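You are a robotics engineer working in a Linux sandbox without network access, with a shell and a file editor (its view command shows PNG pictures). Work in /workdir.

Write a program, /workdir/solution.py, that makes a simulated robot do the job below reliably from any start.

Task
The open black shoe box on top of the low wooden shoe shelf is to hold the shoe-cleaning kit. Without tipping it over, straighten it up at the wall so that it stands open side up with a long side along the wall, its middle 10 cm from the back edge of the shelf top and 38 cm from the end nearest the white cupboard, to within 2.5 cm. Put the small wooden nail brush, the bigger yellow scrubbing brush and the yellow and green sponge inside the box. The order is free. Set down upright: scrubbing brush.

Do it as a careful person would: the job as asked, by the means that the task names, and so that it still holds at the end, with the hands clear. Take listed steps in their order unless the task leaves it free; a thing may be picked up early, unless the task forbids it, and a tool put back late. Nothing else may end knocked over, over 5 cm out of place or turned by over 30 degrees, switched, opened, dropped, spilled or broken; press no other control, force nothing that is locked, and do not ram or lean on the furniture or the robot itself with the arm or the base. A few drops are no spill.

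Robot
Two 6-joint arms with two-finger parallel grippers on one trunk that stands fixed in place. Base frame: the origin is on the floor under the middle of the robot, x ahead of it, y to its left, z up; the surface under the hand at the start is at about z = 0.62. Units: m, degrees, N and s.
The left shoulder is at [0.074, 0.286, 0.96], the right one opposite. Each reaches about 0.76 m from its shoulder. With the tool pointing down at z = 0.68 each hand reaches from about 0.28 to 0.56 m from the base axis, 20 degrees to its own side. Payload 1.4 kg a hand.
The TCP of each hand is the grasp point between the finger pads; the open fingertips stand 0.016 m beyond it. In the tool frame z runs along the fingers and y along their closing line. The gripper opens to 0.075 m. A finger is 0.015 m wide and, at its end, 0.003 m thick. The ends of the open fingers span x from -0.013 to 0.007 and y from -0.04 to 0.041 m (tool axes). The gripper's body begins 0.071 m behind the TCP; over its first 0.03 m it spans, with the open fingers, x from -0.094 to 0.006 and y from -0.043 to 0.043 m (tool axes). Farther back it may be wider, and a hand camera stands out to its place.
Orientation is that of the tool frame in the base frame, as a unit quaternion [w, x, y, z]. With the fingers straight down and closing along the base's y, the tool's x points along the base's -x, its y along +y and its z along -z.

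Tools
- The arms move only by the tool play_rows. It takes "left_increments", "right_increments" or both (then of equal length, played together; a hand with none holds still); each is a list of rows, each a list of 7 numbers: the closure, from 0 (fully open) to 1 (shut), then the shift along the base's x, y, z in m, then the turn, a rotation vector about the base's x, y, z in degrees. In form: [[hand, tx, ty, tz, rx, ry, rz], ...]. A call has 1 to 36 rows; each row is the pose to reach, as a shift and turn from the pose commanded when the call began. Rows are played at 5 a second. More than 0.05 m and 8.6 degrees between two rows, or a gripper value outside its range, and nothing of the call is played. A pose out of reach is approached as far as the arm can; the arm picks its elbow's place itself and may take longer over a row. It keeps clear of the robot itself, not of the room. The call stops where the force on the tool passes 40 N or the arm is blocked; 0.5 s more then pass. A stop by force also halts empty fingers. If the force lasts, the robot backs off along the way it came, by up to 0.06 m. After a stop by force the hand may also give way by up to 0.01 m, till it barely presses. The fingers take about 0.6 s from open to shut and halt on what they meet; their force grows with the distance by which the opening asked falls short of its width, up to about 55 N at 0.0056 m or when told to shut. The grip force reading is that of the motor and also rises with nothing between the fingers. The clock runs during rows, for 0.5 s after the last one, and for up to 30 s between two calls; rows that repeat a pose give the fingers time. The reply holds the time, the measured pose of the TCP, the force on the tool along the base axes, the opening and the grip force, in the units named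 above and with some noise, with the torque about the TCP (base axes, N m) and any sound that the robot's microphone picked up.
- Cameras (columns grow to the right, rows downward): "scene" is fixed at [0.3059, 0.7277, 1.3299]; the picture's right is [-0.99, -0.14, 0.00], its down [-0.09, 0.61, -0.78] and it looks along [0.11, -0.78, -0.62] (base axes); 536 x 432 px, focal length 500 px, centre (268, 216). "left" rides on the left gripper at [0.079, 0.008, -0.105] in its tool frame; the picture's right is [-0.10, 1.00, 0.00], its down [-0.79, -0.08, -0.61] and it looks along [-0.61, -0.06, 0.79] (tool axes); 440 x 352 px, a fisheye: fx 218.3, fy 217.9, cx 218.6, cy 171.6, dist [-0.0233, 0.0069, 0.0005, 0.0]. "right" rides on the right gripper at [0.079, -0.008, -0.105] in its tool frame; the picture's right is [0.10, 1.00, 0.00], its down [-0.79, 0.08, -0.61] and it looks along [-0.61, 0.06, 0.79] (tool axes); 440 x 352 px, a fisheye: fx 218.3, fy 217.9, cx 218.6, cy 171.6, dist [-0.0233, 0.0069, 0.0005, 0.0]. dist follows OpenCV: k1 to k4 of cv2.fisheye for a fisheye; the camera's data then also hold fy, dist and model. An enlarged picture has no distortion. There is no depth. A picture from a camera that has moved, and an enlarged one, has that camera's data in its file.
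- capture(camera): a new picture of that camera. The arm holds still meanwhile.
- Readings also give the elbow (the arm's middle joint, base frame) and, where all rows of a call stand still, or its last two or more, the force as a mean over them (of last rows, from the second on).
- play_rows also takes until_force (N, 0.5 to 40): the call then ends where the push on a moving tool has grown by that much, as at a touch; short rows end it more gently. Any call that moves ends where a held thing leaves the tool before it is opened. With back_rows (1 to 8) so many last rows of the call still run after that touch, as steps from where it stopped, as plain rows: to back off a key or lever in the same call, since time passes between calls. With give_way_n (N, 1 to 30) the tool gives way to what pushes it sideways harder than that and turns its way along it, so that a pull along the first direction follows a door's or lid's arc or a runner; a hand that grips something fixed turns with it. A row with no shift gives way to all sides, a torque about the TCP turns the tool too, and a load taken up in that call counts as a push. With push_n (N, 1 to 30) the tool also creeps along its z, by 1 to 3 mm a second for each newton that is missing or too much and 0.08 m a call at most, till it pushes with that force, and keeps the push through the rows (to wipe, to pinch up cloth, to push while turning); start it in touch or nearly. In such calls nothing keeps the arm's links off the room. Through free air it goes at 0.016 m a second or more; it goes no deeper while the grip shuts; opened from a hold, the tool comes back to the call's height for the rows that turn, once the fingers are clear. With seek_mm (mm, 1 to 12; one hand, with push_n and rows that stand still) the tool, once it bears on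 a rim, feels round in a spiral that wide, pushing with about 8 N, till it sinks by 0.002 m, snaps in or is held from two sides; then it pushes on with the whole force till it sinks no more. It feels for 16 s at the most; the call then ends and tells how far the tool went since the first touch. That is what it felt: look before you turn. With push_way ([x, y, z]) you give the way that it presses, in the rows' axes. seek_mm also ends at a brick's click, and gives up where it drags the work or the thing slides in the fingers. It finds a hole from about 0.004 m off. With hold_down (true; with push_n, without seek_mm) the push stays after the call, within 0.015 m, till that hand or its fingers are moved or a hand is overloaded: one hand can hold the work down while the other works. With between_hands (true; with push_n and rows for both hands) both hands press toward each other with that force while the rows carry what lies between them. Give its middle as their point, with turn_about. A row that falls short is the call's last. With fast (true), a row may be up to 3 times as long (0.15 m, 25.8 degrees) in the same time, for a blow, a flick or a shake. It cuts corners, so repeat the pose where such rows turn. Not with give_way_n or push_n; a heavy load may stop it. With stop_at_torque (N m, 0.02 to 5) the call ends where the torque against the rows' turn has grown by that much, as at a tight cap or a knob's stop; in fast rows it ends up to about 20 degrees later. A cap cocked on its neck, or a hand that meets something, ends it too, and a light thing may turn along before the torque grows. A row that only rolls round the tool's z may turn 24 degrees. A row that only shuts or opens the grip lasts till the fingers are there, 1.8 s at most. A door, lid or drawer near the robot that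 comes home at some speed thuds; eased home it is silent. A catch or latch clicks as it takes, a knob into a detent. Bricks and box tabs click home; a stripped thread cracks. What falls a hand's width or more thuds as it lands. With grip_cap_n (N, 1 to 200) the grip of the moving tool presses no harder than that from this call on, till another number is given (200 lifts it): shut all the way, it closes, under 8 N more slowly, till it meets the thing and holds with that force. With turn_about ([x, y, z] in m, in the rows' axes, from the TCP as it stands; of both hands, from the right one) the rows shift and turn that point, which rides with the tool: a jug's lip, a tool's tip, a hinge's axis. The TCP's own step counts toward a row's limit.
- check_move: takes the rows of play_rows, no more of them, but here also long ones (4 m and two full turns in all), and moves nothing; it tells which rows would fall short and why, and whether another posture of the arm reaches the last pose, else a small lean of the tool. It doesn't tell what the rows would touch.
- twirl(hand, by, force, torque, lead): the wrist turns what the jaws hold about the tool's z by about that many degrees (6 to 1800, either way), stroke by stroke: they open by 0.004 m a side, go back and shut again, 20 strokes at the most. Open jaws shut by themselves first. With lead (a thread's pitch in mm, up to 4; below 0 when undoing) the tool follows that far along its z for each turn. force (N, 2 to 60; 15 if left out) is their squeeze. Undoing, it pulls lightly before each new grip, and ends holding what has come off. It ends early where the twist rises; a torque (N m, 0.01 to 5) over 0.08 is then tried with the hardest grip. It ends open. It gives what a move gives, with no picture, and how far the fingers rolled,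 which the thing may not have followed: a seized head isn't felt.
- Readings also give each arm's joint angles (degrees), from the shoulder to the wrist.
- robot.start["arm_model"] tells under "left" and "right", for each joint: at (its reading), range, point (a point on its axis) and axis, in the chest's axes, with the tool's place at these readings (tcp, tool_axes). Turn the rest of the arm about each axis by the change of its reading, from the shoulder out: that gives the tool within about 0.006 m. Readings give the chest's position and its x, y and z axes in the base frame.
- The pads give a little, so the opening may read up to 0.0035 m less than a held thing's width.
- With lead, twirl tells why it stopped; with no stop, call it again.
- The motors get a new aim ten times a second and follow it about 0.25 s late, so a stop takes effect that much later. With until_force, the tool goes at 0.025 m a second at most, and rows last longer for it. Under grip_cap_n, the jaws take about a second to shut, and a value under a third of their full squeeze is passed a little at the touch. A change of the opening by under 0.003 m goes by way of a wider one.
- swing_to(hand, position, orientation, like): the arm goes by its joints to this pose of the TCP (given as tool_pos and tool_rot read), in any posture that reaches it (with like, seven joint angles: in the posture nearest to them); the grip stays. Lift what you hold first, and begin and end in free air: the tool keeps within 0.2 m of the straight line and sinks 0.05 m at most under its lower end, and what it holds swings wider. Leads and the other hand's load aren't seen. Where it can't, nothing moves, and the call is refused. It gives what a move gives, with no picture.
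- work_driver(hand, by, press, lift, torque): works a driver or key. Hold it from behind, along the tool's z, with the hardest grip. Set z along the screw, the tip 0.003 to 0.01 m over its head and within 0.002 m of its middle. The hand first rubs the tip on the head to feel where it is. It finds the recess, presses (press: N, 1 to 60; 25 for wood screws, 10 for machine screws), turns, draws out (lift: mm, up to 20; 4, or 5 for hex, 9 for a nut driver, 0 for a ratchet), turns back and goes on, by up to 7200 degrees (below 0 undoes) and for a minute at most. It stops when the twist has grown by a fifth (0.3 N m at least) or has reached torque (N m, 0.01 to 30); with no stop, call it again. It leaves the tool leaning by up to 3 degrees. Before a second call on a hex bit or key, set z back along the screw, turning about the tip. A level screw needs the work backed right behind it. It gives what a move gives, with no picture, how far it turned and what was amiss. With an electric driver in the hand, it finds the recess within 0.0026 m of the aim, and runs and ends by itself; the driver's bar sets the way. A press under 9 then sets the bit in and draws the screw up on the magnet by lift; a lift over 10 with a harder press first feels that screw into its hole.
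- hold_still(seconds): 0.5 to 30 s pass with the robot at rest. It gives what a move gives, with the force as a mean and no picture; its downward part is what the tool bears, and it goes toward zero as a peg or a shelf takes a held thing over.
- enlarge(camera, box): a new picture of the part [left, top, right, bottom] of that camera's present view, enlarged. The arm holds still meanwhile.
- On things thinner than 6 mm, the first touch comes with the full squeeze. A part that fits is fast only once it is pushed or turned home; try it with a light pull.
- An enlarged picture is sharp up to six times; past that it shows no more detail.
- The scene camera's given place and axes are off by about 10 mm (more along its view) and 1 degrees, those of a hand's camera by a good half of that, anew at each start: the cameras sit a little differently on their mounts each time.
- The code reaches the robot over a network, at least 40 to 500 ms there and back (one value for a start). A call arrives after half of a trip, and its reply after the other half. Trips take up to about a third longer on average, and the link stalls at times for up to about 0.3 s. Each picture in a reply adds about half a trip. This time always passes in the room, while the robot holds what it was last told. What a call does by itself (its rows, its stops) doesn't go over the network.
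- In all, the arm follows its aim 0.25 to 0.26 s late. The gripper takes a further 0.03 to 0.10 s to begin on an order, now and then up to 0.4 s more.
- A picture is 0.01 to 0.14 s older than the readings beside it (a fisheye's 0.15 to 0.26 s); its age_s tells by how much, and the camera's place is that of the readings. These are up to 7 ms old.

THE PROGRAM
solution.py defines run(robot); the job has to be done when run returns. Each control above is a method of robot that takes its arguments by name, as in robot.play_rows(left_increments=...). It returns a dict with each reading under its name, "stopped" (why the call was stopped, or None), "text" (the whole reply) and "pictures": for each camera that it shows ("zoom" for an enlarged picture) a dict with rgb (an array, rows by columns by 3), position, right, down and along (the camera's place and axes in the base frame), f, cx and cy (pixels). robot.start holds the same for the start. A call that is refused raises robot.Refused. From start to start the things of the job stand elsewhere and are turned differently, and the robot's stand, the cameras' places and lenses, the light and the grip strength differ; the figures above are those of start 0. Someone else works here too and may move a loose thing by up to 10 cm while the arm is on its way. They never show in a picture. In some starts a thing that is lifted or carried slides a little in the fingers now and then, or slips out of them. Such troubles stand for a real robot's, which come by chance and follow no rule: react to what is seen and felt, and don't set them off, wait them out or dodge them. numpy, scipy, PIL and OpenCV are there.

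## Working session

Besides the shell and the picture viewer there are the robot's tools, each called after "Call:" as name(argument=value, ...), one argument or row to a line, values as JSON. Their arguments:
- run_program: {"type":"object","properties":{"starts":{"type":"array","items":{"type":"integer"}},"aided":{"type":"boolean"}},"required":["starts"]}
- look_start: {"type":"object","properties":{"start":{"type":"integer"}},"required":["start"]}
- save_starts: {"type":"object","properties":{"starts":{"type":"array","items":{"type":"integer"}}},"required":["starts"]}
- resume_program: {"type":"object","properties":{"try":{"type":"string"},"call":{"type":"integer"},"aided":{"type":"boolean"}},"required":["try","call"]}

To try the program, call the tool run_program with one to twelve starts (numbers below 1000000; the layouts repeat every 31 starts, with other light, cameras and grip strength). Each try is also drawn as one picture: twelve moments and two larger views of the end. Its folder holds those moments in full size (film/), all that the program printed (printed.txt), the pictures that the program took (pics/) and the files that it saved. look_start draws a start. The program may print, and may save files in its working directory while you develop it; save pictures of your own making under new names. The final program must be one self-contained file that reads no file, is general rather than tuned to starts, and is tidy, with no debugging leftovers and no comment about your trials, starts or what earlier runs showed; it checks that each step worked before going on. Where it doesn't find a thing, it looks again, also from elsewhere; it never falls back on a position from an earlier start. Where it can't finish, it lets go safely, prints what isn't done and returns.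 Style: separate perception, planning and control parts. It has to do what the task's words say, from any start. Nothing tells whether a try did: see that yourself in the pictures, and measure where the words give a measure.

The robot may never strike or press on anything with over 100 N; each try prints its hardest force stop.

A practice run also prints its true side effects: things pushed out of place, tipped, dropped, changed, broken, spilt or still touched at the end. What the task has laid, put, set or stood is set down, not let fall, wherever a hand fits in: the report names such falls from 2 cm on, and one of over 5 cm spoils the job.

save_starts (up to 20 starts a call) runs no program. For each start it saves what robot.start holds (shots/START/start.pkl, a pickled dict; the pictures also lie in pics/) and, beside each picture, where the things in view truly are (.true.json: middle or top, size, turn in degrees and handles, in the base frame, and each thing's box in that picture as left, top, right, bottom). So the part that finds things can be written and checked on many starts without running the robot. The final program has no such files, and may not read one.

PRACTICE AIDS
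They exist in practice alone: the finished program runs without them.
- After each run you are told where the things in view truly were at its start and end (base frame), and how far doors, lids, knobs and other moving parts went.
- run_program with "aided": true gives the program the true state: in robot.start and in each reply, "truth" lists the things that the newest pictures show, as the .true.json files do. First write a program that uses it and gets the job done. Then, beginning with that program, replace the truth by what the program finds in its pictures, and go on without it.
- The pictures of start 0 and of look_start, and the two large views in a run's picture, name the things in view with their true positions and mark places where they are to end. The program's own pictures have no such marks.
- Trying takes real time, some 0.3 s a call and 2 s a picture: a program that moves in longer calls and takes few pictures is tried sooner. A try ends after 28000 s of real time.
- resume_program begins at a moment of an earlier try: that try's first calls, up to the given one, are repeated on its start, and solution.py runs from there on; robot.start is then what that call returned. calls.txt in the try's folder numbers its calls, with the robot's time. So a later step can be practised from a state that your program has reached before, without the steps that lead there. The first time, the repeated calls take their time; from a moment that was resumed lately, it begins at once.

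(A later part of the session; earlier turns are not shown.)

```bash
cd /workdir/dev; cat p3_control.py
```

```text
# ======================================================================================
# Control
# ======================================================================================

ROW_LENGTH, ROW_TURN, ROWS_PER_CALL = 0.035, 7.0, 23
HELD_UP = 0.008                     # a hand that stays this far over its aim rests on something
JOINT_PLAY = 0.015                  # a rise by this much only takes up the joints' friction
IN_THE_BOX = [(0, 0.06)]            # spots for the left hand to look at, in the box's frame
ROUND_THE_BOX = [(0.15, 0.1), (0, 0.22), (-0.12, 0.1)]
MOST_STEPS, MOST_ATTEMPTS = 30, 8   # in all, and at one thing
HAND_BOUNDS = np.stack(grid((-0.095, 0, 0.095), (-0.05, 0.05), (-0.26, -0.16, -0.07, 0.016)), -1)


class Setback(Exception):
    """A step did not work out, and the job has to go on from a fresh look."""


def paced(poses, pace):
    """One pose for each row along a chain of poses, starting and ending gently."""
    steps = np.array([difference(start, end) for start, end in zip(poses, poses[1:])])
    rows = np.maximum(np.linalg.norm(steps[:, :3], axis=1) / ROW_LENGTH,
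                      np.linalg.norm(steps[:, 3:], axis=1) / ROW_TURN) / pace
    marks = np.r_[0, np.cumsum(rows + 1e-9)]
    rising = np.arange(1, np.ceil(marks[-1]) + 3)
    strides = np.minimum(np.minimum(rising, rising[::-1]), 3)
    progress = np.interp(np.cumsum(strides) / strides.sum() * marks[-1], marks, np.arange(len(marks)))
    legs = np.minimum(progress.astype(int), len(steps) - 1)
    return [shifted(poses[leg], *np.split((at - leg) * steps[leg], 2)) for leg, at in zip(legs, progress)]


def near(first, second, length, degrees):
    change = difference(first, second)
    return np.linalg.norm(change[:3]) < length and np.linalg.norm(change[3:]) < degrees


class Arm(HandModel):
    """One arm. Its rows are reckoned from its readings, so each move makes up for the last one's lag."""

    def __init__(self, robot, side, readings):
        super().__init__(side, Reach(readings["arm_model"][side], np.array(readings["chest position"])))
        self.robot, self.readings = robot, readings
        self.opening = FULL_OPENING
        self.load = None            # the held thing, in the tool frame
        self.taken_at = None        # the tool's pose where it took that thing
        self.measured_at = self.reading

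    @property
    def reading(self):
        w, x, y, z = self.readings[f"{self.side}_tool_rot"]
        return pose(self.readings[f"{self.side}_tool_pos"], Rotation.from_quat((x, y, z, w)).as_matrix())

    @property
    def tool(self):
        return shifted(self.reading, self.error[:3], self.error[3:])

    @property
    def width(self):
        return self.readings[f"{self.side}_grip_width"]

    def play(self, steps, **options):
        """Play the steps with the present opening; returns why the call stopped early, if it did."""
        closure = 1 - self.opening / FULL_OPENING
        rows = [[float(value) for value in (closure, *step)] for step in steps]
        try:
            reply = self.robot.play_rows(**{f"{self.side}_increments": rows}, **options)
        except self.robot.Refused as refusal:
            raise Setback(f"a move was refused: {refusal}") from refusal
        self.readings.update(reply)
        return reply["stopped"]

    def follow(self, waypoints, pace=1.0, **options):
        poses = [self.reading] + [self.as_read(tool) for tool in waypoints]
        poses = poses[:1] + paced(poses, pace)
        for first in range(0, len(poses) - 1, ROWS_PER_CALL):
            steps = [difference(poses[first], tool) for tool in poses[first + 1:first + 1 + ROWS_PER_CALL]]
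            stopped = self.play(steps + steps[-1:], **options)
            if stopped:
                return stopped
        return None

    def move(self, waypoints, pace=1.0, **options):
        """Follow the waypoints through what should be free air."""
        stopped = self.follow(waypoints, pace, **options)
        if stopped:
            raise Setback(stopped)

    def lower(self, target, heights):
        """Come down toward a pose step by step; False if something holds the hand up."""
        for step, height in enumerate(heights):
            self.move([shifted(target, (0, 0, height))], pace=0.45)
            if step > 0 and self.tool[2, 3] > target[2, 3] + height + HELD_UP:
                self.failures.append(target)
                return False
        return True

    def rise(self, z):
        """Come up to this height; a stop on the way is left to the next move or look."""
        self.follow([raised(self.tool, z)], pace=0.7)

    def leave(self, thing):
        """Draw the open fingers up off a thing, with their tips equally far from its sides."""
        across = thing.frame[:3, 1]
        aside = across @ (transform(thing.frame, [thing.shape.grip]) - transform(self.tool, [FINGERTIPS]))[0]
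        centred = shifted(self.tool, np.clip(aside, -0.007, 0.007) * across)
        for height in (0.004, 0.011, 0.022, 0.06):
            self.follow([shifted(centred, (0, 0, height))], pace=0.45)

    def set_opening(self, opening, **options):
        self.opening = opening
        self.play(np.zeros((3, 6)), **options)

    def grip(self, what, least, most, squeeze):
        """Shut the fingers, and see by their width that they hold something."""
        self.set_opening(0, grip_cap_n=squeeze)
        if not least < self.width < most:
            self.failures.append(self.tool)
            raise Setback(f"the grip on the {what} failed")

    def picture(self):
        return self.robot.capture(camera=self.side)["pictures"][self.side]

    def view(self):
        return View(self.camera, self.picture()["rgb"], self.reading, self.error, self.width)

    def doubt(self):
        """From 0 to 1, how far the posture is from the one in which the error was last measured."""
        change = difference(self.measured_at, self.reading)
        return min(1, np.linalg.norm(change[:3]) / 0.6 + np.linalg.norm(change[3:]) / 120)

    def adopt(self, view):
        self.error, self.measured_at = view.error, view.reading


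class Job:
    """Looks, does the next thing that is not done, and looks again."""

    def __init__(self, robot):
        readings = dict(robot.start)
        self.arms = [Arm(robot, side, readings) for side in SIDES]
        self.scene = None
        self.placed = set()         # things that are where a hand has set them down
        self.fallen = set()         # things that may have tipped over
        self.attempts = Counter()
        self.misses = 0             # looks that did not find the shelf or the box
        self.inspected = False      # the box's contents have been seen since the last step

    def others(self, arm):
        return [other for other in self.arms if other is not arm]

    # ------------------------------------------------------------ looking

    def begin(self):
        """Calibrate the hands' cameras before the wall, then find the shelf and the box."""
        for arm in self.arms:
            if arm.camera is None:
                arm.move([vantage((0.38, 0.28, 0.98), 35, arm.side, self.misses)])
                arm.camera = HandCamera(arm.picture(), arm.reading)
            arm.move([shifted(vantage((0.35, 0.24, 0.96), 0, arm.side, self.misses), (0, -0.04, 0))])
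        views = [arm.view() for arm in self.arms]
        self.scene = locate_shelf(views)
        for arm, view in zip(self.arms, views):
            arm.adopt(view)

    def look(self, arms):
        """Take pictures and correct the hands by them; with both hands, also the box."""
        views = [arm.view() for arm in arms]
        for arm, view in zip(arms, views):
            for other in self.arms:
                if other.load:
                    view.hide(transform(other.tool @ other.load.frame, shape_spheres(other.load.shape)[:, :3]))
                if other is not arm:
                    view.hide(transform(other.tool, HAND_BOUNDS))
            locate_hand(view, self.scene, arm.doubt())
        if len(arms) > 1:
            self.scene = with_box_at(self.scene, locate_box(views, self.scene))
        for arm, view in zip(arms, views):
            arm.adopt(view)
        return views

    def notice(self, views, names):
        """Note where the pictures show the named things; returns the names of those they show."""
        shapes = [shape for shape in SHAPES if shape.name in names and (not shape.roll or shape.name in self.fallen)]
        found = [thing for view in views for thing in find_things(view, self.scene, shapes).values()]
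        best = {thing.shape.name: thing for thing in sorted(found, key=lambda thing: thing.score)
                if thing.shape.name in names}
        self.scene.things.update(best)
        return set(best)

    def in_box(self, name):
        return name in self.scene.things and self.scene.in_box(self.scene.things[name].position)

    def survey(self):
        """From both hands' waiting places, find the box and all that is outside it."""
        self.withdraw(self.arms)
        views = self.look(self.arms)
        outside = [name for name in KIT if not self.in_box(name)]
        missing = set(outside) - self.notice(views, outside + [TIN.name])
        self.fallen |= missing
        missing -= self.notice(views, missing)
        for name in missing:
            self.scene.things.pop(name, None)
        if missing and self.may_try("search", 5):
            self.search(missing, IN_THE_BOX + ROUND_THE_BOX)

    def search(self, names, spots):
        """With each hand, look down at spots till the named things are found; forget those that are not."""
        for arm in self.arms:
            for x, y in spots:
                if names:
                    spot, = transform(self.scene.box, [(x, y * SIDES[arm.side], 0)])
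                    self.travel(arm, lookout_pose(arm, self.scene, spot))
                    names = names - self.notice(self.look([arm]), names)
            self.withdraw([arm])
        for name in names:
            self.scene.things.pop(name, None)

    def still_at(self, arm, name, expected):
        """Look at a thing from near by: is it about where it is expected?"""
        shape = self.scene.things[name].shape
        if not self.notice(self.look([arm]), [name]):
            self.scene.false_alarms.append(self.scene.things.pop(name).position)
            raise Setback(f"the {name} is out of view")
        thing = self.scene.things[name]
        if thing.shape.reversible and abs(wrapped(yaw_of(thing.frame) - yaw_of(expected))) > 90:
            thing.frame = thing.frame @ standing(0, 0, 180, 0)
        return abs(thing.shape.height - shape.height) < 0.005 and near(thing.frame, expected, 0.015, 10)

    def box_stays(self, arm):
        """Whether the other hand still sees the box in its place; this arm may hide it, so doubts are limited."""
        agreement, _ = edge_agreement(self.look(self.others(arm)), self.scene, True)
        return agreement > 0.52 or not self.may_try("doubt the box", 3)

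    def refit(self, arm, thing):
        """A new view of a thing under the hand, and the thing as that view shows it."""
        view, = self.look([arm])
        return view, fit_thing(view, self.scene, thing.shape, thing.frame)

    # ------------------------------------------------------------ moving the hands

    def travel(self, arm, end):
        if not near(arm.tool, end, 0.015, 5):
            height = carry_height(arm.load.shape) if arm.load else TRAVEL_Z
            arm.move(plan_route(arm, self.scene, arm.tool, end, arm.width, height))

    def withdraw(self, arms):
        for arm in arms:
            self.travel(arm, watch_pose(self.scene, arm.side, self.misses))

    def home_in(self, arm, name, hold, opening):
        """Bring the hand down by sight to a pose in a thing's frame; False if the thing lies elsewhere."""
        shape, planned = self.scene.things[name].shape, self.scene.things[name].frame

        def target():
            return self.scene.things[name].frame @ hold

        self.withdraw(self.others(arm))
        self.travel(arm, hover_pose(arm, self.scene, target()))
        if not self.still_at(arm, name, planned):
            return False
        clear = shape.height + 0.026 - hold[2, 3]
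        arm.opening = opening
        for _ in range(3):
            arm.lower(target(), (clear + 0.025,))
            if not arm.lower(target(), (clear + 0.012, clear)):
                raise Setback(f"the hand did not get over the {name}")
            if not self.still_at(arm, name, planned):
                return False
            if abs((np.linalg.inv(arm.tool) @ shifted(target(), (0, 0, clear)))[1, 3]) < (opening - shape.width) / 4:
                break
        if not arm.lower(target(), (0.65 * clear, 0.3 * clear, 0)):
            raise Setback(f"the fingers did not get down to the {name}")
        return True

    def take(self, plan):
        """Grip a thing and lift it; False if it turns out to lie elsewhere."""
        arm, shape = plan.hand, self.scene.things[plan.name].shape
        if not self.home_in(arm, plan.name, plan.take, grip_opening(shape)):
            return False
        arm.grip(plan.name, 0.55 * shape.width, 1.45 * shape.width, shape.squeeze)
        arm.load = replace(self.scene.things.pop(plan.name), frame=np.linalg.inv(plan.take))
        arm.taken_at = arm.tool
        self.placed.discard(plan.name)
        arm.move(plan_lift(arm, self.scene, arm.tool, arm.load), pace=0.7)
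        return True

    def bring_down(self, arm, target):
        """Lower the loaded hand to its target; False, and up again, if it is held up or the box moves."""
        height = carry_height(arm.load.shape)
        arm.move([raised(target, height)], pace=0.7)
        if self.box_stays(arm):
            self.look([arm])
            if arm.lower(target, (0.125, 0.09, 0.045, 0.015)) and self.box_stays(arm):
                arm.lower(target, (-0.001,))
                return True
        arm.move([raised(arm.tool, height)], pace=0.7)
        return False

    def release(self, arm, place):
        """Let go of a thing at this place, and see that it stays there.

        The sponge may hook on a fingertip; it comes off when the hand goes down and leaves anew.
        """
        shape, low = arm.load.shape, arm.tool
        arm.set_opening(release_opening(shape))
        thing = self.scene.things[shape.name] = Thing(shape, place)
        arm.load = None
        for attempt in range(4):
            if attempt:
                arm.lower(low, (0.02, 0.01, 0))
            arm.rise(arm.tool[2, 3] + JOINT_PLAY)
            _, seen = self.refit(arm, thing)
            arm.leave(seen if seen.score > LEAST_SCORE else thing)
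            view, seen = self.refit(arm, thing)
            if shape is not SPONGE or not off_the_ground(view, self.scene, seen):
                break
        arm.rise(carry_height(shape))
        arm.set_opening(FULL_OPENING)
        self.placed.add(shape.name)
        if seen.score > 0.5:
            self.scene.things[shape.name] = seen
            if not shape.roll:
                self.fallen.discard(shape.name)
        elif self.in_box(shape.name):
            self.search({shape.name}, IN_THE_BOX)

    def let_go(self, arm):
        """Leave a hand open and clear; what it still holds is set down where it came from."""
        if arm.load and arm.width < 0.3 * arm.load.shape.width:
            self.fallen.add(arm.load.shape.name)
            arm.load = None
        if arm.load:
            height = carry_height(arm.load.shape)
            arm.rise(height)
            self.travel(arm, raised(arm.taken_at, height))
            arm.lower(arm.taken_at, (0.06, 0.02, 0))
            self.release(arm, arm.taken_at @ arm.load.frame)
        if arm.opening < WALL_GRIP_OPENING:
            arm.set_opening(min(FULL_OPENING, max(arm.width + 0.014, 0.03)))
        if arm.opening < FULL_OPENING or arm.tool[2, 3] < RIM_Z:
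            arm.rise(TRAVEL_Z)
            arm.set_opening(FULL_OPENING)

    # ------------------------------------------------------------ the steps

    def pack(self, name, later):
        """Put a thing into the box, leaving room for the later ones; False if no hand can."""
        for _ in range(3):
            plan = plan_packing(self.arms, self.scene, name, later)
            if plan.hand is None:
                return False
            if self.take(plan):
                self.put_in_box(plan, later)
                return True
            self.let_go(plan.hand)
            if self.lying(name) or plan_loading_pose(self.arms, self.scene, [name]) is not None:
                break
        raise Setback(f"the {name} is not where it was seen")

    def put_in_box(self, plan, later):
        """Carry the held thing over the rim and set it down, wherever the box stands by then."""
        arm, shape = plan.hand, plan.hand.load.shape
        place = plan.place
        for _ in range(4):
            box = self.scene.box
            self.travel(arm, approach_pose(arm, self.scene, raised(place @ plan.put, carry_height(shape))))
            self.look(self.arms)
            if near(box, self.scene.box, 0.012, 4):
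                place = self.scene.box @ np.linalg.inv(box) @ place
                if self.bring_down(arm, place @ plan.put):
                    return self.release(arm, place)
            else:
                place = plan_place(arm, self.scene, shape, plan.put, later)
                if place is None:
                    break
        raise Setback(f"the {plan.name} could not be set down in the box")

    def stand_up(self, name):
        """Stand the lying brush on its bristles again; False if no hand can."""
        shape = self.scene.things[name].shape
        plan = plan_righting(self.arms, self.scene, self.scene.things[name])
        arm = plan.hand
        if arm is None:
            return False
        if not self.take(plan):
            raise Setback(f"the {name} is not where it was seen")
        self.travel(arm, raised(plan.place @ plan.put, carry_height(shape)))
        if not self.bring_down(arm, plan.place @ plan.put):
            raise Setback(f"the {name} could not be stood on the shelf")
        arm.set_opening(release_opening(shape))
        self.scene.things[name], arm.load = Thing(SCRUBBER, plan.place), None
        arm.move([drawn_back(arm.tool)], pace=0.15)
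        self.let_go(arm)
        return True

    def slide_box(self, target):
        """Grip a wall of the box and slide the box to the target; False if no hand can."""
        plan = plan_slide(self.arms, self.scene, target)
        if not np.isfinite(plan.cost):
            return False
        arm, planned = plan.hand, self.scene.box
        self.travel(arm, raised(planned @ plan.hold, TRAVEL_Z))
        self.look(self.arms)
        if not near(self.scene.box, planned, 0.015, 6):
            raise Setback("the box is not where it was seen")
        arm.opening = WALL_GRIP_OPENING
        if not arm.lower(self.scene.box @ plan.hold, (0.06, 0.042, 0.02, 0)):
            raise Setback("the fingers did not get round the box's wall")
        arm.grip("box", 0.0008, 0.01, 40)
        if not self.box_stays(arm):
            raise Setback("the box has moved")
        path = box_path(self.scene, target) @ np.linalg.inv(self.scene.box) @ arm.tool
        arm.move(path[1:-1], pace=0.3)
        arm.move(path[-1:], pace=0.3)
        self.scene = with_box_at(self.scene, target)
        self.let_go(arm)
        return True

    # ------------------------------------------------------------ the whole job

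    def may_try(self, what, most=MOST_ATTEMPTS):
        self.attempts[what] += 1
        return self.attempts[what] <= most

    def lying(self, name):
        return self.scene.things[name].shape in LYING_SCRUBBERS

    def packed(self, name):
        return name in self.placed and self.in_box(name) and not self.lying(name)

    def box_placed(self):
        return near(self.scene.box, self.scene.goal(), 0.01, 3)

    def take_step(self):
        """Do the first step that is due and can be done; False if there is none."""
        waiting = [name for name in KIT if name in self.scene.things and not self.packed(name)
                   and self.attempts[name] < MOST_ATTEMPTS]
        target = plan_loading_pose(self.arms, self.scene, waiting)
        if target is not None and self.may_try("fetch the box", 4):
            return self.slide_box(target)
        for name in waiting:
            self.attempts[name] += 1
            later = [other for other in KIT if other != name and not self.packed(other)]
            if self.stand_up(name) if self.lying(name) else self.pack(name, later):
                return True
        goal = self.scene.goal()
        return (not self.box_placed() and can_slide(self.scene, goal, -0.01)
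                and self.may_try("place the box") and self.slide_box(goal))

    def advance(self):
        """Look, and then take a step or inspect the box; False when nothing is left to do."""
        if self.scene is None:
            self.begin()
        for arm in self.arms:
            self.let_go(arm)
        self.survey()
        inspected, self.inspected = self.inspected, False
        if self.take_step():
            return True
        if not inspected:
            self.search({name for name in KIT if self.in_box(name)}, IN_THE_BOX)
        self.inspected = True
        return not inspected

    def undone(self):
        if self.scene is None:
            return ["the shelf was not found"]
        return ([f"the {name} is not set down in the box" for name in KIT if not self.packed(name)]
                + ([] if self.box_placed() else ["the box is not at its place"])
                + ([] if self.inspected else ["the result is not checked"]))

    def carry_out(self):
        for _ in range(MOST_STEPS):
            try:
                if not self.advance():
                    return
            except Setback as setback:
                print(f"Setback: {setback}.")
            except NotSeen as missed:
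                print(f"Not seen: {missed}.")
                self.misses += 1
        for arm in self.arms:
            try:
                self.let_go(arm)
            except Setback as setback:
                print(f"Setback: {setback}.")


def run(robot):
    job = Job(robot)
    job.carry_out()
    print(f"Not done: {'; '.join(job.undone())}." if job.undone() else "Done.")
```

```bash
cd /workdir/dev; cat t_lying.py; cat rec.py; grep -n -i -E "setback|not |look|notice|drop|stand" ../runs/030_start128/log.txt | tail -40 | cut -c1-170
```

```text
from rec import *
from multiprocessing import Pool
cv2.setNumThreads(0)
NS=[s for s in SHAPES if s.name=='scrubbing brush']
def one(a):
    r,n=a; V,cams=load_run(r); v=V[n]; view,sc=remake(v,cams); t=v['truth']['scrubbing brush']; c=np.array(t['centre'])
    c[:2]+=sc.shelf[:2,3]-np.array(v['truth']['shoe shelf top']['top'][:2]) if 'shoe shelf top' in v['truth'] else 0
    visible = view.clear & ~box_masks(view, sc)[0]
    if not (sample(visible,view.project(c[None]))[0]>0.5 and (sc.in_box(c) or box_block(sc.box).entry(view.eye,c[None])[0]>1)): return None
    res=[]; bad=0
    for s in NS:
        fits=[fit_thing(view,sc,s,p) for p in first_guesses(view,sc,s)]
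        bad=max([bad]+[f.score for f in fits if np.linalg.norm((f.position-c)[:2])>=0.09])
        res.append(max(fits,key=lambda f:f.score,default=Thing(s,np.eye(4),0)))
    b=max(res,key=lambda f:f.score)
    return r,n,t.get('tilt',0),[f.score for f in res],1000*np.linalg.norm((b.position-c)[:2]),bad
if __name__=='__main__':
    jobs=[]
    for d in sorted(glob.glob('../runs/*')):
        r=os.path.basename(d)
        if os.environ.get('UP') and r[:3] not in os.environ['UP']: continue
        try: V,cams=load_run(r); remake(list(V.values())[-1],cams)
        except Exception: continue
        seen=set()
        for n,v in V.items():
            t=v['truth'].get('scrubbing brush')
            if not t or 'error' not in v or v['load'] or 'release' in v['where'] or 'bring' in v['where'] or not 0.6<t['centre'][2]<0.67: continue
            key=(tuple(np.round(np.array(t['centre'])/0.03)),tuple(np.round(v['reading'][:3,3]/0.07)))
            if key in seen or bool(t.get('tilt',0)>60)==bool(os.environ.get('UP')): continue
            seen.add(key); jobs.append((r,n))
    R=[x for x in Pool(4).map(one,jobs) if x]
    if os.environ.get('UP'):
        print(len(R),'lying wins',[(x[0][9:],x[1],np.round(x[3],2)) for x in R if max(x[3][1:])>max(x[3][0],0.62)],'false max %.2f'%max(x[5] for x in R))
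    else:
        for r in sorted({x[0] for x in R}):
            print(r[:3]+r[9:],'t%d'%[x for x in R if x[0]==r][0][2],' | '.join('%.0f/%.0f/%.0f e%.0f'%(*(100*np.array(x[3])),x[4]) for x in R if x[0]==r))
        print('found',sum(max(x[3][1:])>max(x[3][0],0.62) and x[4]<15 for x in R),'of',len(R),'false max %.2f'%max(x[5] for x in R))
import sys,pickle,time,glob,os
os.chdir('/workdir/dev')
exec(''.join(open(f).read() for f in('p0_head.py','p1_perception.py','p2_planning.py','p3_control.py','dbgdraw.py')))
np.set_printoptions(precision=2,suppress=True,linewidth=200)
def load_run(r):
    d=pickle.load(open(f'../runs/{r}/views.pkl','rb')); cams={}
    for h,c in d['cams'].items():
        if c: cams[h]=HandCamera.__new__(HandCamera); cams[h].__dict__.update(c)
    return {v['n']:v for v in d['views']},cams
def remake(v,cams,after=True):
    view=View(cams[v['side']],v['rgb'],v['reading'],v['error'] if after and 'error' in v else v['error0'],v['width'])
    sc=Scene(v['shelf'],v['box'] if after and 'box' in v else v['box0'],{n:Thing(SHAPES[i],f) for n,(i,f) in v['things'].items()}) if 'shelf' in v else None
    return view,sc
def sheet(ims,cols=3,name='m'):
    ims=ims+[ims[0]*0]*(-len(ims)%cols)
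    cv2.imwrite(f'/workdir/view/{name}.png',np.vstack([np.hstack(ims[i:i+cols]) for i in range(0,len(ims),cols)])[...,::-1])
if __name__=='__main__':
    ims=[]; S=float(os.environ.get('S',1))
    for a in sys.argv[1:]:
        if '_' in a: V,cams=load_run(a); run_=a; continue
        v=V[int(a)]; view,sc=remake(v,cams)
        th=[Thing(SHAPES[i],f) for i,f in v['found']]
        ld=v.get('load1') or v['load']
        if ld: th.append(Thing(SHAPES[ld[0]],shifted(view.reading,view.error[:3],view.error[3:])@ld[1]))
        im=draw_view(view,sc,th,v['rgb'],S) if sc and not os.environ.get('RAW') else cv2.resize(v['rgb'][:250],None,fx=S,fy=S,interpolation=cv2.INTER_CUBIC)
        im=np.ascontiguousarray(im); cv2.putText(im,f"{run_[9:]}#{a}",(2,12),0,0.4,(255,255,0)); ims.append(im)
    sheet(ims,min(3,len(ims)))
95:  #102 look e(-2 -2 1|2.3 -1.9 -0.9) agree 0.92 0.88 box (-1 0 -0d)
100:  #107 look e(-3 4 -4|3.1 5.6 -0.2) agree 0.92 0.86 box (-1 0 -0d) STAYS True
104:  #111 look e(-1 -3 -0|2.5 -2.0 -0.9) agree 0.60 1.00 box (-1 0 -0d) | refit nai 0.92 (-0 -4)
109:  #116 look e(-2 -2 -0|2.2 -2.0 -0.9) agree 0.85 0.80 box (-1 0 -0d) | refit nai 0.69 (-1 -5)
113:  #121 look e(-3 4 -4|3.1 5.7 -0.2) e(-1 -9 2|0.2 -4.7 -0.1) agree 0.95 0.80 box (-1 0 -0d) | pol2 1.00 (572 -396 -3d) | scr0 1.00 (1 -1 1d)
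115:  #123 look e(-4 -1 -6|2.4 6.4 0.2) agree 0.95 0.83 box (-1 0 -0d) | scr0 1.00 (0 0 0d)
119:  #127 look e(-4 -1 -6|2.3 6.4 0.3) agree 0.95 0.80 box (-1 0 -0d) | scr0 1.00 (-0 0 0d)
125:PRINT DROP scrubbing brush lift 38
129:PRINT Setback: dropped.
134:  #141 look e(-3 4 -6|2.9 5.7 0.1) e(-0 -8 2|0.1 -4.6 -0.4) agree 0.94 0.86 box (-1 1 -0d) | pol2 1.00 (571 -396 -2d) | scr MISSING | scr MISSING
136:  #143 look e(2 14 -3|5.0 4.4 -0.0) agree 0.73 0.52 box (-1 1 -0d) | scr MISSING
138:  #145 look e(-3 7 -5|4.2 5.5 -0.2) agree 0.92 0.91 box (-1 1 -0d) | scr MISSING
140:  #147 look e(-1 3 1|3.3 4.9 -0.7) agree 0.82 0.25 box (-1 1 -0d) | scr MISSING
142:  #149 look e(6 12 2|5.2 3.6 -0.6) agree 0.94 0.67 box (-1 1 -0d) | scr MISSING
145:  #152 look e(-1 -1 -1|1.6 -3.7 -0.9) agree 0.69 0.26 box (-1 1 -0d) | scr MISSING
147:  #154 look e(-1 -0 -0|1.7 -3.3 -0.4) agree 0.93 0.90 box (-1 1 -0d) | scr MISSING
149:  #156 look e(2 -3 0|1.0 -3.7 -0.5) agree 0.72 0.07 box (-1 1 -0d) | scr MISSING
151:  #158 look e(0 -1 -3|1.2 -4.4 -0.9) agree 0.92 0.59 box (-1 1 -0d) | scr MISSING
154:  #162 look e(-3 4 -3|3.2 5.6 -0.1) e(-3 6 -1|2.0 -3.0 -0.8) agree 0.69 0.22 box (0 -0 -0d)
160:  #168 look e(-3 3 -3|3.1 5.7 0.0) agree 0.94 0.80 box (2 -0 -0d) STAYS True
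168:  #177 look e(-1 2 -4|3.1 6.0 -0.2) e(2 -10 -0|0.4 -4.5 -0.3) agree 0.97 0.80 box (0 -0 -0d) | pol2 1.00 (571 -396 -1d) | scr MISSING | scr MISSING
170:  #179 look e(-1 13 -8|5.2 5.1 0.3) agree 0.92 0.65 box (0 -0 -0d) | scr MISSING
172:  #181 look e(-2 7 -10|4.6 5.6 0.4) agree 0.98 0.86 box (0 -0 -0d) | scr MISSING
174:  #183 look e(-2 5 -8|3.6 5.4 -0.0) agree 0.99 0.93 box (0 -0 -0d) | scr MISSING
176:  #185 look e(3 13 -5|5.5 4.1 -0.1) agree 0.83 0.08 box (0 -0 -0d) | scr MISSING
179:  #188 look e(-0 -4 -1|1.5 -4.2 -0.7) agree 0.97 0.86 box (0 -0 -0d) | scr MISSING
181:  #190 look e(1 -4 2|1.7 -4.0 -0.4) agree 0.99 0.92 box (0 -0 -0d) | scr MISSING
183:  #192 look e(0 -5 -0|0.8 -4.2 -0.5) agree 0.99 0.97 box (0 -0 -0d) | scr MISSING
185:  #194 look e(1 -3 -3|1.0 -4.6 -1.0) agree 0.99 0.92 box (0 -0 -0d) | scr MISSING
188:  #197 look e(1 13 -7|5.0 4.7 0.3) agree 0.94 0.81 box (0 -0 -0d) | nai6 0.97 (-1 -4 -1d) | spo1 1.00 (0 -2 -0d)
190:  #200 look e(-1 4 -6|3.2 5.9 -0.2) e(1 -9 -1|0.2 -4.5 -0.4) agree 0.97 0.78 box (-1 1 -0d) | pol2 1.00 (571 -396 -8d) | scr MISSING | scr MISSING
192:  #202 look e(-0 13 -7|4.9 4.7 0.2) agree 0.95 0.84 box (-1 1 -0d) | scr MISSING
194:  #204 look e(-2 8 -9|4.6 5.7 0.3) agree 0.98 0.90 box (-1 1 -0d) | scr MISSING
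196:  #206 look e(-2 6 -9|3.8 5.4 -0.1) agree 0.99 0.97 box (-1 1 -0d) | scr MISSING
198:  #208 look e(3 14 -5|5.4 4.0 0.0) agree 0.84 0.12 box (-1 1 -0d) | scr MISSING
201:  #211 look e(-1 -3 -1|1.4 -4.1 -0.8) agree 0.97 0.86 box (-1 1 -0d) | scr MISSING
203:  #213 look e(-0 -3 2|1.6 -3.9 -0.5) agree 0.99 1.00 box (-1 1 -0d) | scr MISSING
205:  #215 look e(1 -4 0|0.8 -4.5 -0.5) agree 1.00 1.00 box (-1 1 -0d) | scr MISSING
207:  #217 look e(1 -2 -3|1.0 -4.6 -1.1) agree 0.99 0.92 box (-1 1 -0d) | scr MISSING
209:PRINT Not done: the scrubbing brush is not set down in the box.
```

```bash
cd /workdir/dev; cat p2_planning.py
```

```text
# ======================================================================================
# Planning
# ======================================================================================

FINGERS_DOWN = np.diag([-1.0, 1.0, -1.0])
ROBOT_TABLE = Block(pose(), (-0.3, -0.5, 0), (0.175, 0.5, 0.9))     # with the space under it
WALL_GAP = 0.005                    # between the shelf's back edge and the wall
OVER_RIM = 0.04                     # room under what passes over the box
TRAVEL_Z = RIM_Z + OVER_RIM + 0.02  # of an empty hand
WALL_GRIP_DEPTH = 0.02              # of the TCP under the box's rim
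WALL_GRIP_OPENING = 0.036
LEAST_ROOM = 0.003
BERTHS = {SPONGE.name: (0, -0.088), NAIL_BRUSH.name: (-0.028, 0.024), SCRUBBER.name: (0.035, 0.056)}


def tool_rotation(yaw, tilt=0, roll=0):
    """Fingers down, tilted about their closing line away from the camera, rolled and turned."""
    return turn("z", yaw) @ turn("x", roll) @ turn("y", np.negative(tilt)) @ FINGERS_DOWN


def raised(tool, z):
    """The tool's pose lifted to at least this height."""
    lifted = np.array(tool)
    lifted[..., 2, 3] = np.maximum(lifted[..., 2, 3], z)
    return lifted


def hand_spheres(opening):
    """Rows of x, y, z and radius in the tool frame that trace fingers, body, wrist and camera."""
    def line(start, end, count):
        return np.linspace(start, end, count)

    half = opening / 2
    finger = np.vstack([
        line((0.007, half + 0.003, 0.016, 0), (0.007, half + 0.023, -0.06, 0), 7),
        line((-0.013, half + 0.003, 0.016, 0), (-0.094, half + 0.018, -0.066, 0), 10),
        line((0.007, half + 0.023, -0.072, 0), (-0.094, half + 0.023, -0.072, 0), 8)])
    flank = line((-0.009, 0.028, -0.086, 0.016), (-0.079, 0.028, -0.086, 0.016), 3)
    one_side = np.vstack([finger, flank])
    return np.vstack([one_side, one_side * (1, -1, 1, 1),
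                      line((-0.009, 0, -0.086, 0.016), (-0.079, 0, -0.086, 0.016), 2),
                      line((-0.044, 0, -0.12, 0.035), (-0.044, 0, -0.24, 0.045), 4),
                      line((-0.005, 0, -0.112, 0.009), (0.065, 0, -0.11, 0.009), 6),
                      [(0.079, 0, -0.108, 0.019)]])


def shape_spheres(shape):
    """Points on the edges of a shape's cuboids, as spheres without a radius."""
    shares = np.stack(grid(np.linspace(0, 1, 5), (0, 0.5, 1), (0, 1)), -1)
    points = np.vstack([low + shares * np.subtract(high, low) for low, high in shape.parts])
    return np.c_[points, np.zeros(len(points))]


def room(frames, spheres, blocks):
    """For each frame, the least distance from the spheres that ride on it to any block."""
    points = transform(frames, spheres[:, :3])
    gaps = [(block.distance(points) - spheres[:, 3]).min(-1) for block in blocks]
    return np.min(gaps + [np.ones(frames.shape[:-2])], axis=0)


def room_to_edge(scene, frames, spheres):
    """For each frame, how far the points that ride on it stay within the shelf's edges."""
    return -Block.centred(scene.shelf, SHELF_SIZE, -1, 1).distance(transform(frames, spheres[:, :3])).max(-1)


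def fall_cost(scene, points):
    """A cost for holding a thing where, should it slip, it may tumble off the shelf; the wall guards the back."""
    local = shelf_block(scene.shelf).local(points)
    within = np.minimum(SHELF_SIZE[0] / 2 + local[..., 0], SHELF_SIZE[1] / 2 - np.abs(local[..., 1]))
    return 14 * np.maximum(1.3 - within / 0.1, 0) ** 2


def room_cost(gap):
    return np.where(gap < LEAST_ROOM, np.inf, (np.maximum(0.022 - gap, 0) / 0.012) ** 3)


def wall_block(scene):
    return Block(scene.shelf, (SHELF_SIZE[0] / 2 + WALL_GAP, -2, -1), (1, 2, 2))


def box_walls(box):
    (x, y), z, card = np.array(BOX_SIZE) / 2, RIM_Z - SHELF_Z, BOX_CARD / 2
    return ([Block(box, (side * x - card, -y, 0), (side * x + card, y, z)) for side in (-1, 1)]
            + [Block(box, (-x, side * y - card, 0), (x, side * y + card, z)) for side in (-1, 1)])


def thing_blocks(scene, without=None):
    return [block for name, thing in scene.things.items() if name != without for block in thing.blocks()]


def obstacles(scene, without=None):
    return [wall_block(scene), ROBOT_TABLE] + box_walls(scene.box) + thing_blocks(scene, without)


class Reach:
    """An arm's inverse kinematics, to tell how comfortably it takes a pose of the tool."""

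    def __init__(self, model, chest):
        points = np.array(model["point"]) + chest
        self.base = points[0, :2]
        self.shoulder = np.array([np.linalg.norm(points[1, :2] - self.base), points[1, 2]])
        upper, fore = points[3] - points[1], points[4] - points[3]
        self.upper, self.fore = np.linalg.norm(upper), np.linalg.norm(fore)
        self.crank = model["at"][3] - np.degrees(np.arccos(unit(upper) @ unit(fore)))
        axis = np.array(model["axis"][5])
        wrist = points[5] + axis * (axis @ (points[6] - points[5]))
        self.last = np.linalg.norm(wrist - points[4])
        self.wrist = np.array(model["tool_axes"]) @ (wrist - chest - model["tcp"])
        self.limits = np.array(model["range"])

    def posture(self, tool):
        """The slack left to the arm's limits, as a length, and the way from the TCP to the wrist's motor."""
        wrist = transform(tool, [self.wrist])[..., 0, :]
        distance = np.linalg.norm(wrist[..., :2] - self.base, axis=-1)
        outward = unit((wrist - np.r_[self.base, 0]) * (1, 1, 0))
        fingers = tool[..., :3, 2]
        pitch = np.arctan2((fingers * outward).sum(-1), fingers[..., 2]) % (2 * np.pi)
        out = distance - self.shoulder[0] - self.last * np.sin(pitch)
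        up = wrist[..., 2] - self.shoulder[1] - self.last * np.cos(pitch)
        span = np.hypot(out, up)
        bend = np.arccos(np.clip((span ** 2 - self.upper ** 2 - self.fore ** 2)
                                 / (2 * self.upper * self.fore), -1, 1))
        lean = np.arctan2(out, up) - np.arctan2(self.fore * np.sin(bend),
                                                self.upper + self.fore * np.cos(bend))
        wrist_pitch = np.degrees(pitch - lean - bend) - self.crank
        axis = np.sin(pitch)[..., None] * (0, 0, 1) - np.cos(pitch)[..., None] * outward
        wrist_roll = np.degrees(np.arccos(np.clip(-(axis * tool[..., :3, 0]).sum(-1), -1, 1)))
        wrist_yaw = np.degrees(np.arccos(np.clip(np.abs(np.cross(outward, fingers)[..., 2]), 0, 1)))
        degrees_left = np.min([self.limits[3, 1] - np.degrees(bend) - self.crank,
                               self.limits[4, 1] - np.abs(wrist_pitch),
                               wrist_yaw - self.limits[5, 0],
                               self.limits[6, 1] - wrist_roll], axis=0)
        slack = np.minimum(self.upper + self.fore - span - 0.008, 0.002 * (degrees_left - 4))
        return slack, wrist + 0.045 * axis - tool[..., :3, 3]


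class HandModel:
    """What planning knows of a hand: its reach, its camera, and how far its readings are off."""

    MOTOR_RADIUS = 0.045

    def __init__(self, side, reach):
        self.side, self.reach = side, reach
        self.error, self.camera = np.zeros(6), None
        self.failures = []          # poses of the tool that have not worked out

    def as_read(self, tool):
        return shifted(tool, -self.error[:3], -self.error[3:])

    def strain(self, tool, scene):
        """A cost that grows toward the end of the arm's reach, and with its wrist near the wall or the waiting hand."""
        slack, motor = self.reach.posture(self.as_read(tool))
        motor = tool[..., :3, 3] + motor @ Rotation.from_rotvec(self.error[3:], degrees=True).as_matrix().T
        return (np.where(slack < 0, np.inf, (np.maximum(0.03 - slack, 0) / 0.022) ** 2)
                + room_cost(wall_block(scene).distance(motor) - self.MOTOR_RADIUS)
                + room_cost((waiting_block(scene, self.side).distance(motor) - self.MOTOR_RADIUS) / 2))

    def wariness(self, tools):
        """A cost for poses like those that have not worked out."""
        return sum(4 * ramp(np.linalg.norm((tools - failed) * (1, 1, 1, 8), axis=(-2, -1)), 0.7, 0)
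                   for failed in self.failures)

    def blindness(self, tools, scene):
        """A cost for poses that the box's walls hide from the hand's camera as it comes down to them."""
        eyes = (tools @ self.camera.mount)[:, :3, 3] + (0, 0, 0.035)
        return 3.0 * np.any([wall.entry(tools[:, :3, 3], eyes) < 1 for wall in box_walls(scene.box)], axis=0)

    def visit_cost(self, tools, travel_z, opening, scene, blocks):
        """The cost of lowering the hand to each of the poses from the travelling height."""
        cost = np.maximum(self.strain(tools, scene), self.strain(raised(tools, travel_z), scene))
        able = np.isfinite(cost)
        cost[able] += room_cost(room(tools[able], hand_spheres(opening), blocks))
        return cost + self.wariness(tools)


# ---------------------------------------------------------------- putting a thing into the box

@dataclass
class Transfer:
    """How to move a thing: the tool's poses in the thing's frame, and where the thing is to go."""
    hand: HandModel
    name: str
    take: np.ndarray
    put: np.ndarray
    place: np.ndarray
    cost: float


def grip_opening(shape):
    return min(FULL_OPENING, shape.width + 0.024)


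def release_opening(shape):
    return min(FULL_OPENING, shape.width + 0.014)


def carry_height(shape):
    return RIM_Z + OVER_RIM + shape.grip[2]


def holds_of(shape):
    """Poses of the tool in a thing's frame that grip it across, and how awkward each is."""
    yaw, tilt, roll = grid((0, 180), (-16, -8, 0, 8, 16, 24, 32, 40), (-18, -9, 0, 9, 18))
    holds = pose(shape.grip, tool_rotation(yaw, tilt, roll))
    lowest = transform(holds, hand_spheres(grip_opening(shape))[:, :3])[..., 2].min(-1)
    holds[:, 2, 3] += np.maximum(0.004 - lowest, 0)
    return holds, 0.3 * ((tilt - 6) / 25) ** 2 + (roll / 14) ** 2


def berths(scene, name):
    """A thing's own place in the box, either way round."""
    return scene.box @ standing(*BERTHS[name], np.array([90, -90]), BOX_CARD)


def floor_places(scene, shape):
    """Poses of a shape all over the box's floor."""
    x, y, yaw = grid(np.arange(-0.07, 0.071, 0.007), np.arange(-0.12, 0.121, 0.008), np.arange(0, 360, 15))
    places = scene.box @ standing(x, y, yaw, BOX_CARD)
    return places[scene.in_box(transform(places, shape_spheres(shape)[:, :3])).all(1)]


def crowding(scene, shape, places, later):
    """A cost for lack of room at each place, and for taking room from the things that come later."""
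    spheres = shape_spheres(shape)
    reserved = [block for name in later for block in Thing(KIT[name], berths(scene, name)[0]).blocks()]
    return (room_cost(room(places, spheres, box_walls(scene.box) + thing_blocks(scene, shape.name)))
            + 5 * ramp(room(places, spheres, reserved), 0.018, -0.005) ** 2)


def best_places(hand, shape, scene, holds, places, cost):
    """For each hold the best of the places, and its cost with that of taking the hand there."""
    order = np.argsort(cost)[:np.isfinite(cost).sum()]
    blocks = obstacles(scene, shape.name)
    chosen, costs = np.zeros_like(holds), np.full(len(holds), np.inf)
    for k, hold in enumerate(holds):
        for part in np.array_split(order, 1 + len(order) // 150):
            if len(part) == 0 or cost[part[0]] > min(costs[k], costs.min() + 2):
                break
            total = cost[part] + hand.visit_cost(places[part] @ hold, carry_height(shape),
                                                 release_opening(shape), scene, blocks)
            if total.min() < costs[k]:
                chosen[k], costs[k] = places[part[total.argmin()]], total.min()
    return chosen, costs


def plan_transfer(hands, scene, name, places, cost):
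    """The best way to put a thing at one of the places; its cost is infinite if there is none.

    A flat thing may be put down with the hand leaning a little differently than it took it.
    """
    thing = scene.things[name]
    shape = thing.shape
    holds, awkward = holds_of(shape)
    cosines = (np.einsum("aij,bij->ab", holds[:, :3, :3], holds[:, :3, :3]) - 1) / 2
    slant = np.degrees(np.arccos(np.clip(cosines, -1, 1)))
    slant_cost = np.where(slant > (1 if shape is SCRUBBER else 19), np.inf, (slant / 12) ** 2)
    best = Transfer(None, name, None, None, None, np.inf)
    for hand in hands:
        taking = awkward + hand.blindness(thing.frame @ holds, scene) + hand.visit_cost(
            thing.frame @ holds, carry_height(shape), grip_opening(shape), scene, obstacles(scene, name))
        pairs = taking[:, None] + slant_cost
        puts = np.flatnonzero(pairs.min(0) < min(best.cost, taking.min() + 4))
        chosen, putting = best_places(hand, shape, scene, holds[puts], places, cost)
        for put, place, total in zip(puts, chosen, putting + pairs.min(0)[puts]):
            if total < best.cost:
                best = Transfer(hand, name, holds[pairs[:, put].argmin()], holds[put], place, total)
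    return best


def plan_packing(hands, scene, name, later):
    shape = scene.things[name].shape
    places = floor_places(scene, shape)
    return plan_transfer(hands, scene, name, places, crowding(scene, shape, places, later))


def plan_place(hand, scene, shape, hold, later):
    """The best place in the box for a thing that is already held, or None."""
    places = floor_places(scene, shape)
    (place,), (cost,) = best_places(hand, shape, scene, hold[None], places, crowding(scene, shape, places, later))
    return place if np.isfinite(cost) else None


def packing_cost(hands, scene, names):
    """With the box where it is, how hard it is to pack the named things and how risky to lift the first."""
    scene, total = replace(scene, things=dict(scene.things)), 0
    for k, name in enumerate(names):
        thing, places = scene.things[name], berths(scene, name)
        plan = plan_transfer(hands, scene, name, places, crowding(scene, thing.shape, places, ()))
        if plan.cost > 6:
            plan = plan_packing(hands, scene, name, names[k + 1:])
            total += 6
        total += min(plan.cost, 15)
        if k == 0:
            lifted = thing.frame if plan.hand is None else plan_lift(
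                plan.hand, scene, thing.frame @ plan.take, Thing(thing.shape, np.linalg.inv(plan.take)))[-1]
            total += fall_cost(scene, lifted[:3, 3])
        scene.things[name] = Thing(thing.shape, places[0])
    return total


# ---------------------------------------------------------------- standing the scrubbing brush up

def drawn_back(tool):
    return tool @ pose((0, 0, -0.07))


def plan_righting(hands, scene, thing):
    """The best way to take the lying brush and to stand it on a free part of the shelf.

    The hand holds it across stock and bristles and rolls it till it leans on the bristles'
    far edge so little that it settles upright as the fingers draw back.
    """
    shape, side = thing.shape, np.sign(thing.shape.roll)
    yaw, tilt, lean = grid((0, 180), (-10, 5, 20, 35), (14, 22))
    rolls = np.array([[-16], [-8], [0], [8], [16]])
    takes = pose(shape.grip, tool_rotation(yaw, tilt, rolls))
    edge = np.array([0, -0.026 * side, 0])
    puts = (pose(edge, turn("x", lean * side))
            @ pose(SIDE_GRIP * (1, side, 1) - edge, turn("x", -90 * side) @ tool_rotation(yaw, tilt)))

    x, y, heading = grid(np.arange(-0.1, 0.11, 0.02), np.arange(-0.32, 0.33, 0.02), np.arange(0, 360, 15))
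    places = scene.shelf @ standing(x, y, heading, 0)
    spheres, blocks = shape_spheres(SCRUBBER), obstacles(scene, shape.name)
    gaps = np.minimum(room(places, spheres, blocks + [box_block(scene.box)]), room_to_edge(scene, places, spheres))
    places, cramped = places[gaps > 0.015], room_cost(gaps[gaps > 0.015] / 2)

    best = Transfer(None, shape.name, None, None, None, np.inf)
    for hand in hands:
        taking = (rolls / 8) ** 2 + hand.visit_cost(
            thing.frame @ takes, carry_height(shape), grip_opening(shape), scene, blocks)
        for k in np.flatnonzero(np.isfinite(taking.min(0))):
            tools = places @ puts[k]
            cost = taking[:, k].min() + cramped + lean[k] / 10 + hand.visit_cost(
                np.stack([tools, drawn_back(tools)]), carry_height(shape), release_opening(shape), scene, blocks).max(0)
            if cost.min(initial=np.inf) < best.cost:
                take = takes[taking[:, k].argmin(), k]
                best = Transfer(hand, shape.name, take, puts[k], places[cost.argmin()], cost.min())
    return best


# ---------------------------------------------------------------- sliding the box

@dataclass
class Slide:
    """How to slide the box: the tool's pose in the box's frame, and the box's way."""
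    hand: HandModel
    hold: np.ndarray
    path: np.ndarray
    cost: float


def box_path(scene, target):
    """Poses of the box on its way to the target; it turns early, before it nears the wall."""
    share = np.linspace(0, 1, 11)
    change = difference(scene.box, target)
    return standing(scene.box[0, 3] + share ** 1.5 * change[0], scene.box[1, 3] + share * change[1],
                    yaw_of(scene.box) + np.minimum(share / 0.7, 1) * change[5])


def with_box_at(scene, box):
    """The scene after the box has been slid to this pose with all that is in it."""
    motion = box @ np.linalg.inv(scene.box)
    return replace(scene, box=box, things={
        name: replace(thing, frame=motion @ thing.frame) if scene.in_box(thing.position) else thing
        for name, thing in scene.things.items()})


def plan_slide(hands, scene, target):
    """The best grip on the box's front wall or an end wall to slide it to the target."""
    half_x, half_y = np.array(BOX_SIZE) / 2
    spots = ([(-half_x, y, yaw) for y in (-0.08, -0.04, 0, 0.04, 0.08) for yaw in (-90, 90)]
             + [(x, side * half_y, 0) for x in (-0.05, 0) for side in (-1, 1)])
    spot, tilt = grid(np.arange(len(spots)), (-10, 0, 10, 20, 30, 40))
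    x, y, yaw = np.array(spots)[spot].T
    holds = pose(np.c_[x, y, np.full(len(x), RIM_Z - SHELF_Z - WALL_GRIP_DEPTH)], tool_rotation(yaw, tilt))
    awkward = 0.5 * ((tilt - 15) / 20) ** 2 + 40 * (np.hypot(x, y) - half_x)
    path = box_path(scene, target)
    spheres = hand_spheres(WALL_GRIP_OPENING)
    for box in path[[0, -1]]:
        blocks = [wall_block(scene), ROBOT_TABLE] + thing_blocks(with_box_at(scene, box))
        awkward = awkward + room_cost(room(box @ holds, spheres, blocks))
    tools = path[:, None] @ holds
    tools = np.concatenate([tools, raised(tools[[0, -1]], TRAVEL_Z)])
    costs = np.array([awkward + hand.strain(tools, scene).max(0) + hand.wariness(tools[0]) for hand in hands])
    hand, hold = np.unravel_index(costs.argmin(), costs.shape)
    return Slide(hands[hand], holds[hold], path, costs.min())


def can_slide(scene, target, wanted):
    """Whether the box keeps the wanted room to the things outside it, or what it has, on its way."""
    loose = [thing for thing in scene.things.values() if not scene.in_box(thing.position)]
    gaps = [min([room(thing.frame, shape_spheres(thing.shape), [box_block(box)]) for thing in loose] + [1])
            for box in box_path(scene, target)]
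    return min(gaps) > min(wanted, gaps[0] - 0.003)


def loading_poses(scene):
    """Straight poses, away from the wall, to which the box can slide."""
    here = shelf_block(scene.shelf).local(scene.box[:3, 3])
    x, y = grid((-0.05, 0.0), np.unique(np.clip(here[1] + np.linspace(-0.12, 0.12, 7), -0.19, 0.19)))
    return [target for target in scene.shelf @ standing(x, y, 0, 0) if can_slide(scene, target, 0.015)]


def plan_loading_pose(hands, scene, names):
    """A pose at which the box is much easier or safer to fill than where it stands, or None."""
    best, least = None, packing_cost(hands, scene, names) - 2
    for target in loading_poses(scene) if least > 0 else ():
        cost = (packing_cost(hands, with_box_at(scene, target), names) + plan_slide(hands, scene, target).cost
                + 3 * np.linalg.norm(target[:3, 3] - scene.box[:3, 3]))
        if cost < least:
            best, least = target, cost
    return best


# ---------------------------------------------------------------- ways through the air

def blend(start, end, shares):
    """Poses between two of the tool; its heading never passes through the backward direction."""
    headings = [np.degrees(np.arctan2(-tool[0, 1], tool[1, 1])) for tool in (start, end)]
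    first, last = (Rotation.from_matrix(turn("z", -heading) @ tool[:3, :3])
                   for heading, tool in zip(headings, (start, end)))
    shares = np.asarray(shares, float)
    leans = Rotation.from_rotvec(shares[:, None] * (last * first.inv()).as_rotvec()) * first
    return pose(start[:3, 3] + shares[:, None] * (end[:3, 3] - start[:3, 3]),
                turn("z", np.interp(shares, (0, 1), headings)) @ leans.as_matrix())


def plan_route(hand, scene, start, end, opening, travel_z):
    """Waypoints to the end: straight where that is free, else up, over and down.

    The way over bends back toward the shoulder where the wall or the arm's reach asks for it.
    """
    shares = np.linspace(0, 1, 13)
    spheres, blocks = hand_spheres(opening), obstacles(scene)
    straight = blend(start, end, shares)
    gaps, strain = room(straight, spheres, blocks), hand.strain(straight, scene)
    if (gaps.min() >= max(0.008, min(0.03, gaps[0] - 0.002, gaps[-1] - 0.002))
            and strain[1:-1].max() < max(strain[0], strain[-1]) + 0.05):
        return list(straight[1:])
    over = blend(raised(start, travel_z), raised(end, travel_z), shares)
    back = unit(np.r_[hand.reach.base - over[6, :2, 3], 0]) * np.sin(np.pi * shares)[:, None]
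    ways = [shifted(over, bend * back) for bend in (0, 0.02, 0.04, 0.07, 0.1, -0.03, -0.06)]
    costs = [np.minimum(hand.strain(way, scene) + room_cost(room(way, spheres, blocks)), 100).sum()
             for way in ways]
    return list(ways[np.argmin(costs)]) + [end]


def plan_lift(hand, scene, start, load):
    """Waypoints that lift a held thing, slanting away from the shelf's edges as far as there is room."""
    clear = shifted(start, (0, 0, 0.015))
    x, y = grid(np.arange(-0.08, 0.081, 0.02), np.arange(-0.1, 0.101, 0.02))
    ends = raised(shifted(clear, np.c_[x, y, np.zeros(len(x))]), carry_height(load.shape))
    ways = np.array([blend(clear, end, np.linspace(0, 1, 9)) for end in ends])
    spheres, blocks = shape_spheres(load.shape), obstacles(scene, load.shape.name)
    gaps = np.minimum(room(ways, hand_spheres(load.shape.width), blocks), room(ways @ load.frame, spheres, blocks))
    cost = fall_cost(scene, ends[:, :3, 3]) + 15 * np.hypot(x, y) + hand.strain(ways, scene).max(1)
    cost[gaps.min(1) < np.minimum(0.025, gaps[:, 0] - 0.002)] = np.inf
    return [clear, ends[np.argmin(np.minimum(cost, 1000 + np.hypot(x, y)))]]


def vantage(position, tilt, side, misses):
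    """A pose to look from, given for the left hand; it lies elsewhere after each look that missed."""
    shifts = [(0, 0, 0), (-0.02, -0.06, 0.02), (0.015, 0.04, -0.03)]
    return pose(np.add(position, shifts[misses % len(shifts)]) * (1, SIDES[side], 1), tool_rotation(0, tilt))


def watch_pose(scene, side, misses):
    """Where a hand waits over its end of the shelf, with the whole top in its camera's view."""
    return scene.shelf @ vantage((-0.115, 0.31, 0.34), 8, side, misses)


def waiting_block(scene, side):
    """The space that the other hand takes up while the one on this side works."""
    other, = set(SIDES) - {side}
    return Block.centred(watch_pose(scene, other, 0), (0.2, 0.136), -0.26, 0.024)


def best_pose(hand, scene, tools, dislike):
    """Of several poses for the open hand, the one with the least dislike, strain and lack of room."""
    cost = dislike + hand.visit_cost(tools, 0, FULL_OPENING, scene, obstacles(scene))
    return tools[np.minimum(cost, 1000 - tools[:, 2, 3]).argmin()]


def hover_pose(hand, scene, grip):
    """A pose over a grip, drawn back toward the camera so that it sees what lies there."""
    back, up = grid(np.arange(-0.02, 0.061, 0.01), np.arange(0.05, 0.171, 0.02))
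    toward_camera = unit(grip[:3, 0] * (1, 1, 0))
    tools = shifted(grip, back[:, None] * toward_camera + up[:, None] * (0, 0, 1))
    wanted = up * (0.35 - grip[:3, 2] @ toward_camera)
    return best_pose(hand, scene, tools, 20 * np.abs(back - wanted) + 15 * up)


def approach_pose(hand, scene, over):
    """A pose near one over the box, drawn back so that the camera sees a wall from outside."""
    back, tilt = grid(np.arange(0, 0.181, 0.015), (0, -8, -16))
    toward_camera = unit(over[:3, 0] * (1, 1, 0))
    tools = shifted(over @ pose((0, 0, 0), turn("y", -tilt)), back[:, None] * toward_camera + (0, 0, 0.02))
    cameras = tools @ hand.camera.mount
    upper_sight = cameras[:, :3, 2] - 0.6 * cameras[:, :3, 1]
    at_rim = cameras[:, :3, 3] + upper_sight * ((RIM_Z - cameras[:, 2, 3]) / upper_sight[:, 2])[:, None]
    column = Block.centred(scene.box, BOX_SIZE, -1, 1)
    outside = np.minimum(column.distance(at_rim), column.distance(cameras[:, :3, 3]))
    return best_pose(hand, scene, tools, 40 * np.maximum(0.04 - outside, 0) + 10 * back - 0.02 * tilt)


def lookout_pose(hand, scene, point):
    """A pose from which the hand's camera looks steeply down at a point, well clear of the wall."""
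    x, y, tilt = grid(np.arange(-0.2, 0.11, 0.025), np.arange(-0.15, 0.16, 0.05), (-20, -10, 0, 10, 20))
    tools = pose(np.c_[point[0] + x, point[1] + y, np.full(len(x), RIM_Z + 0.09)], tool_rotation(0, tilt))
    cameras = tools @ hand.camera.mount
    sight = unit(point - cameras[:, :3, 3])
    off_axis = np.linalg.norm(sight - unit(cameras[:, :3, 2] - 0.3 * cameras[:, :3, 1]), axis=1)
    nearer = replace(scene, shelf=shifted(scene.shelf, (-0.02, 0, 0)))
    return best_pose(hand, nearer, tools, 10 * (sight[:, :2] ** 2).sum(1) + 10 * off_axis ** 2)
```

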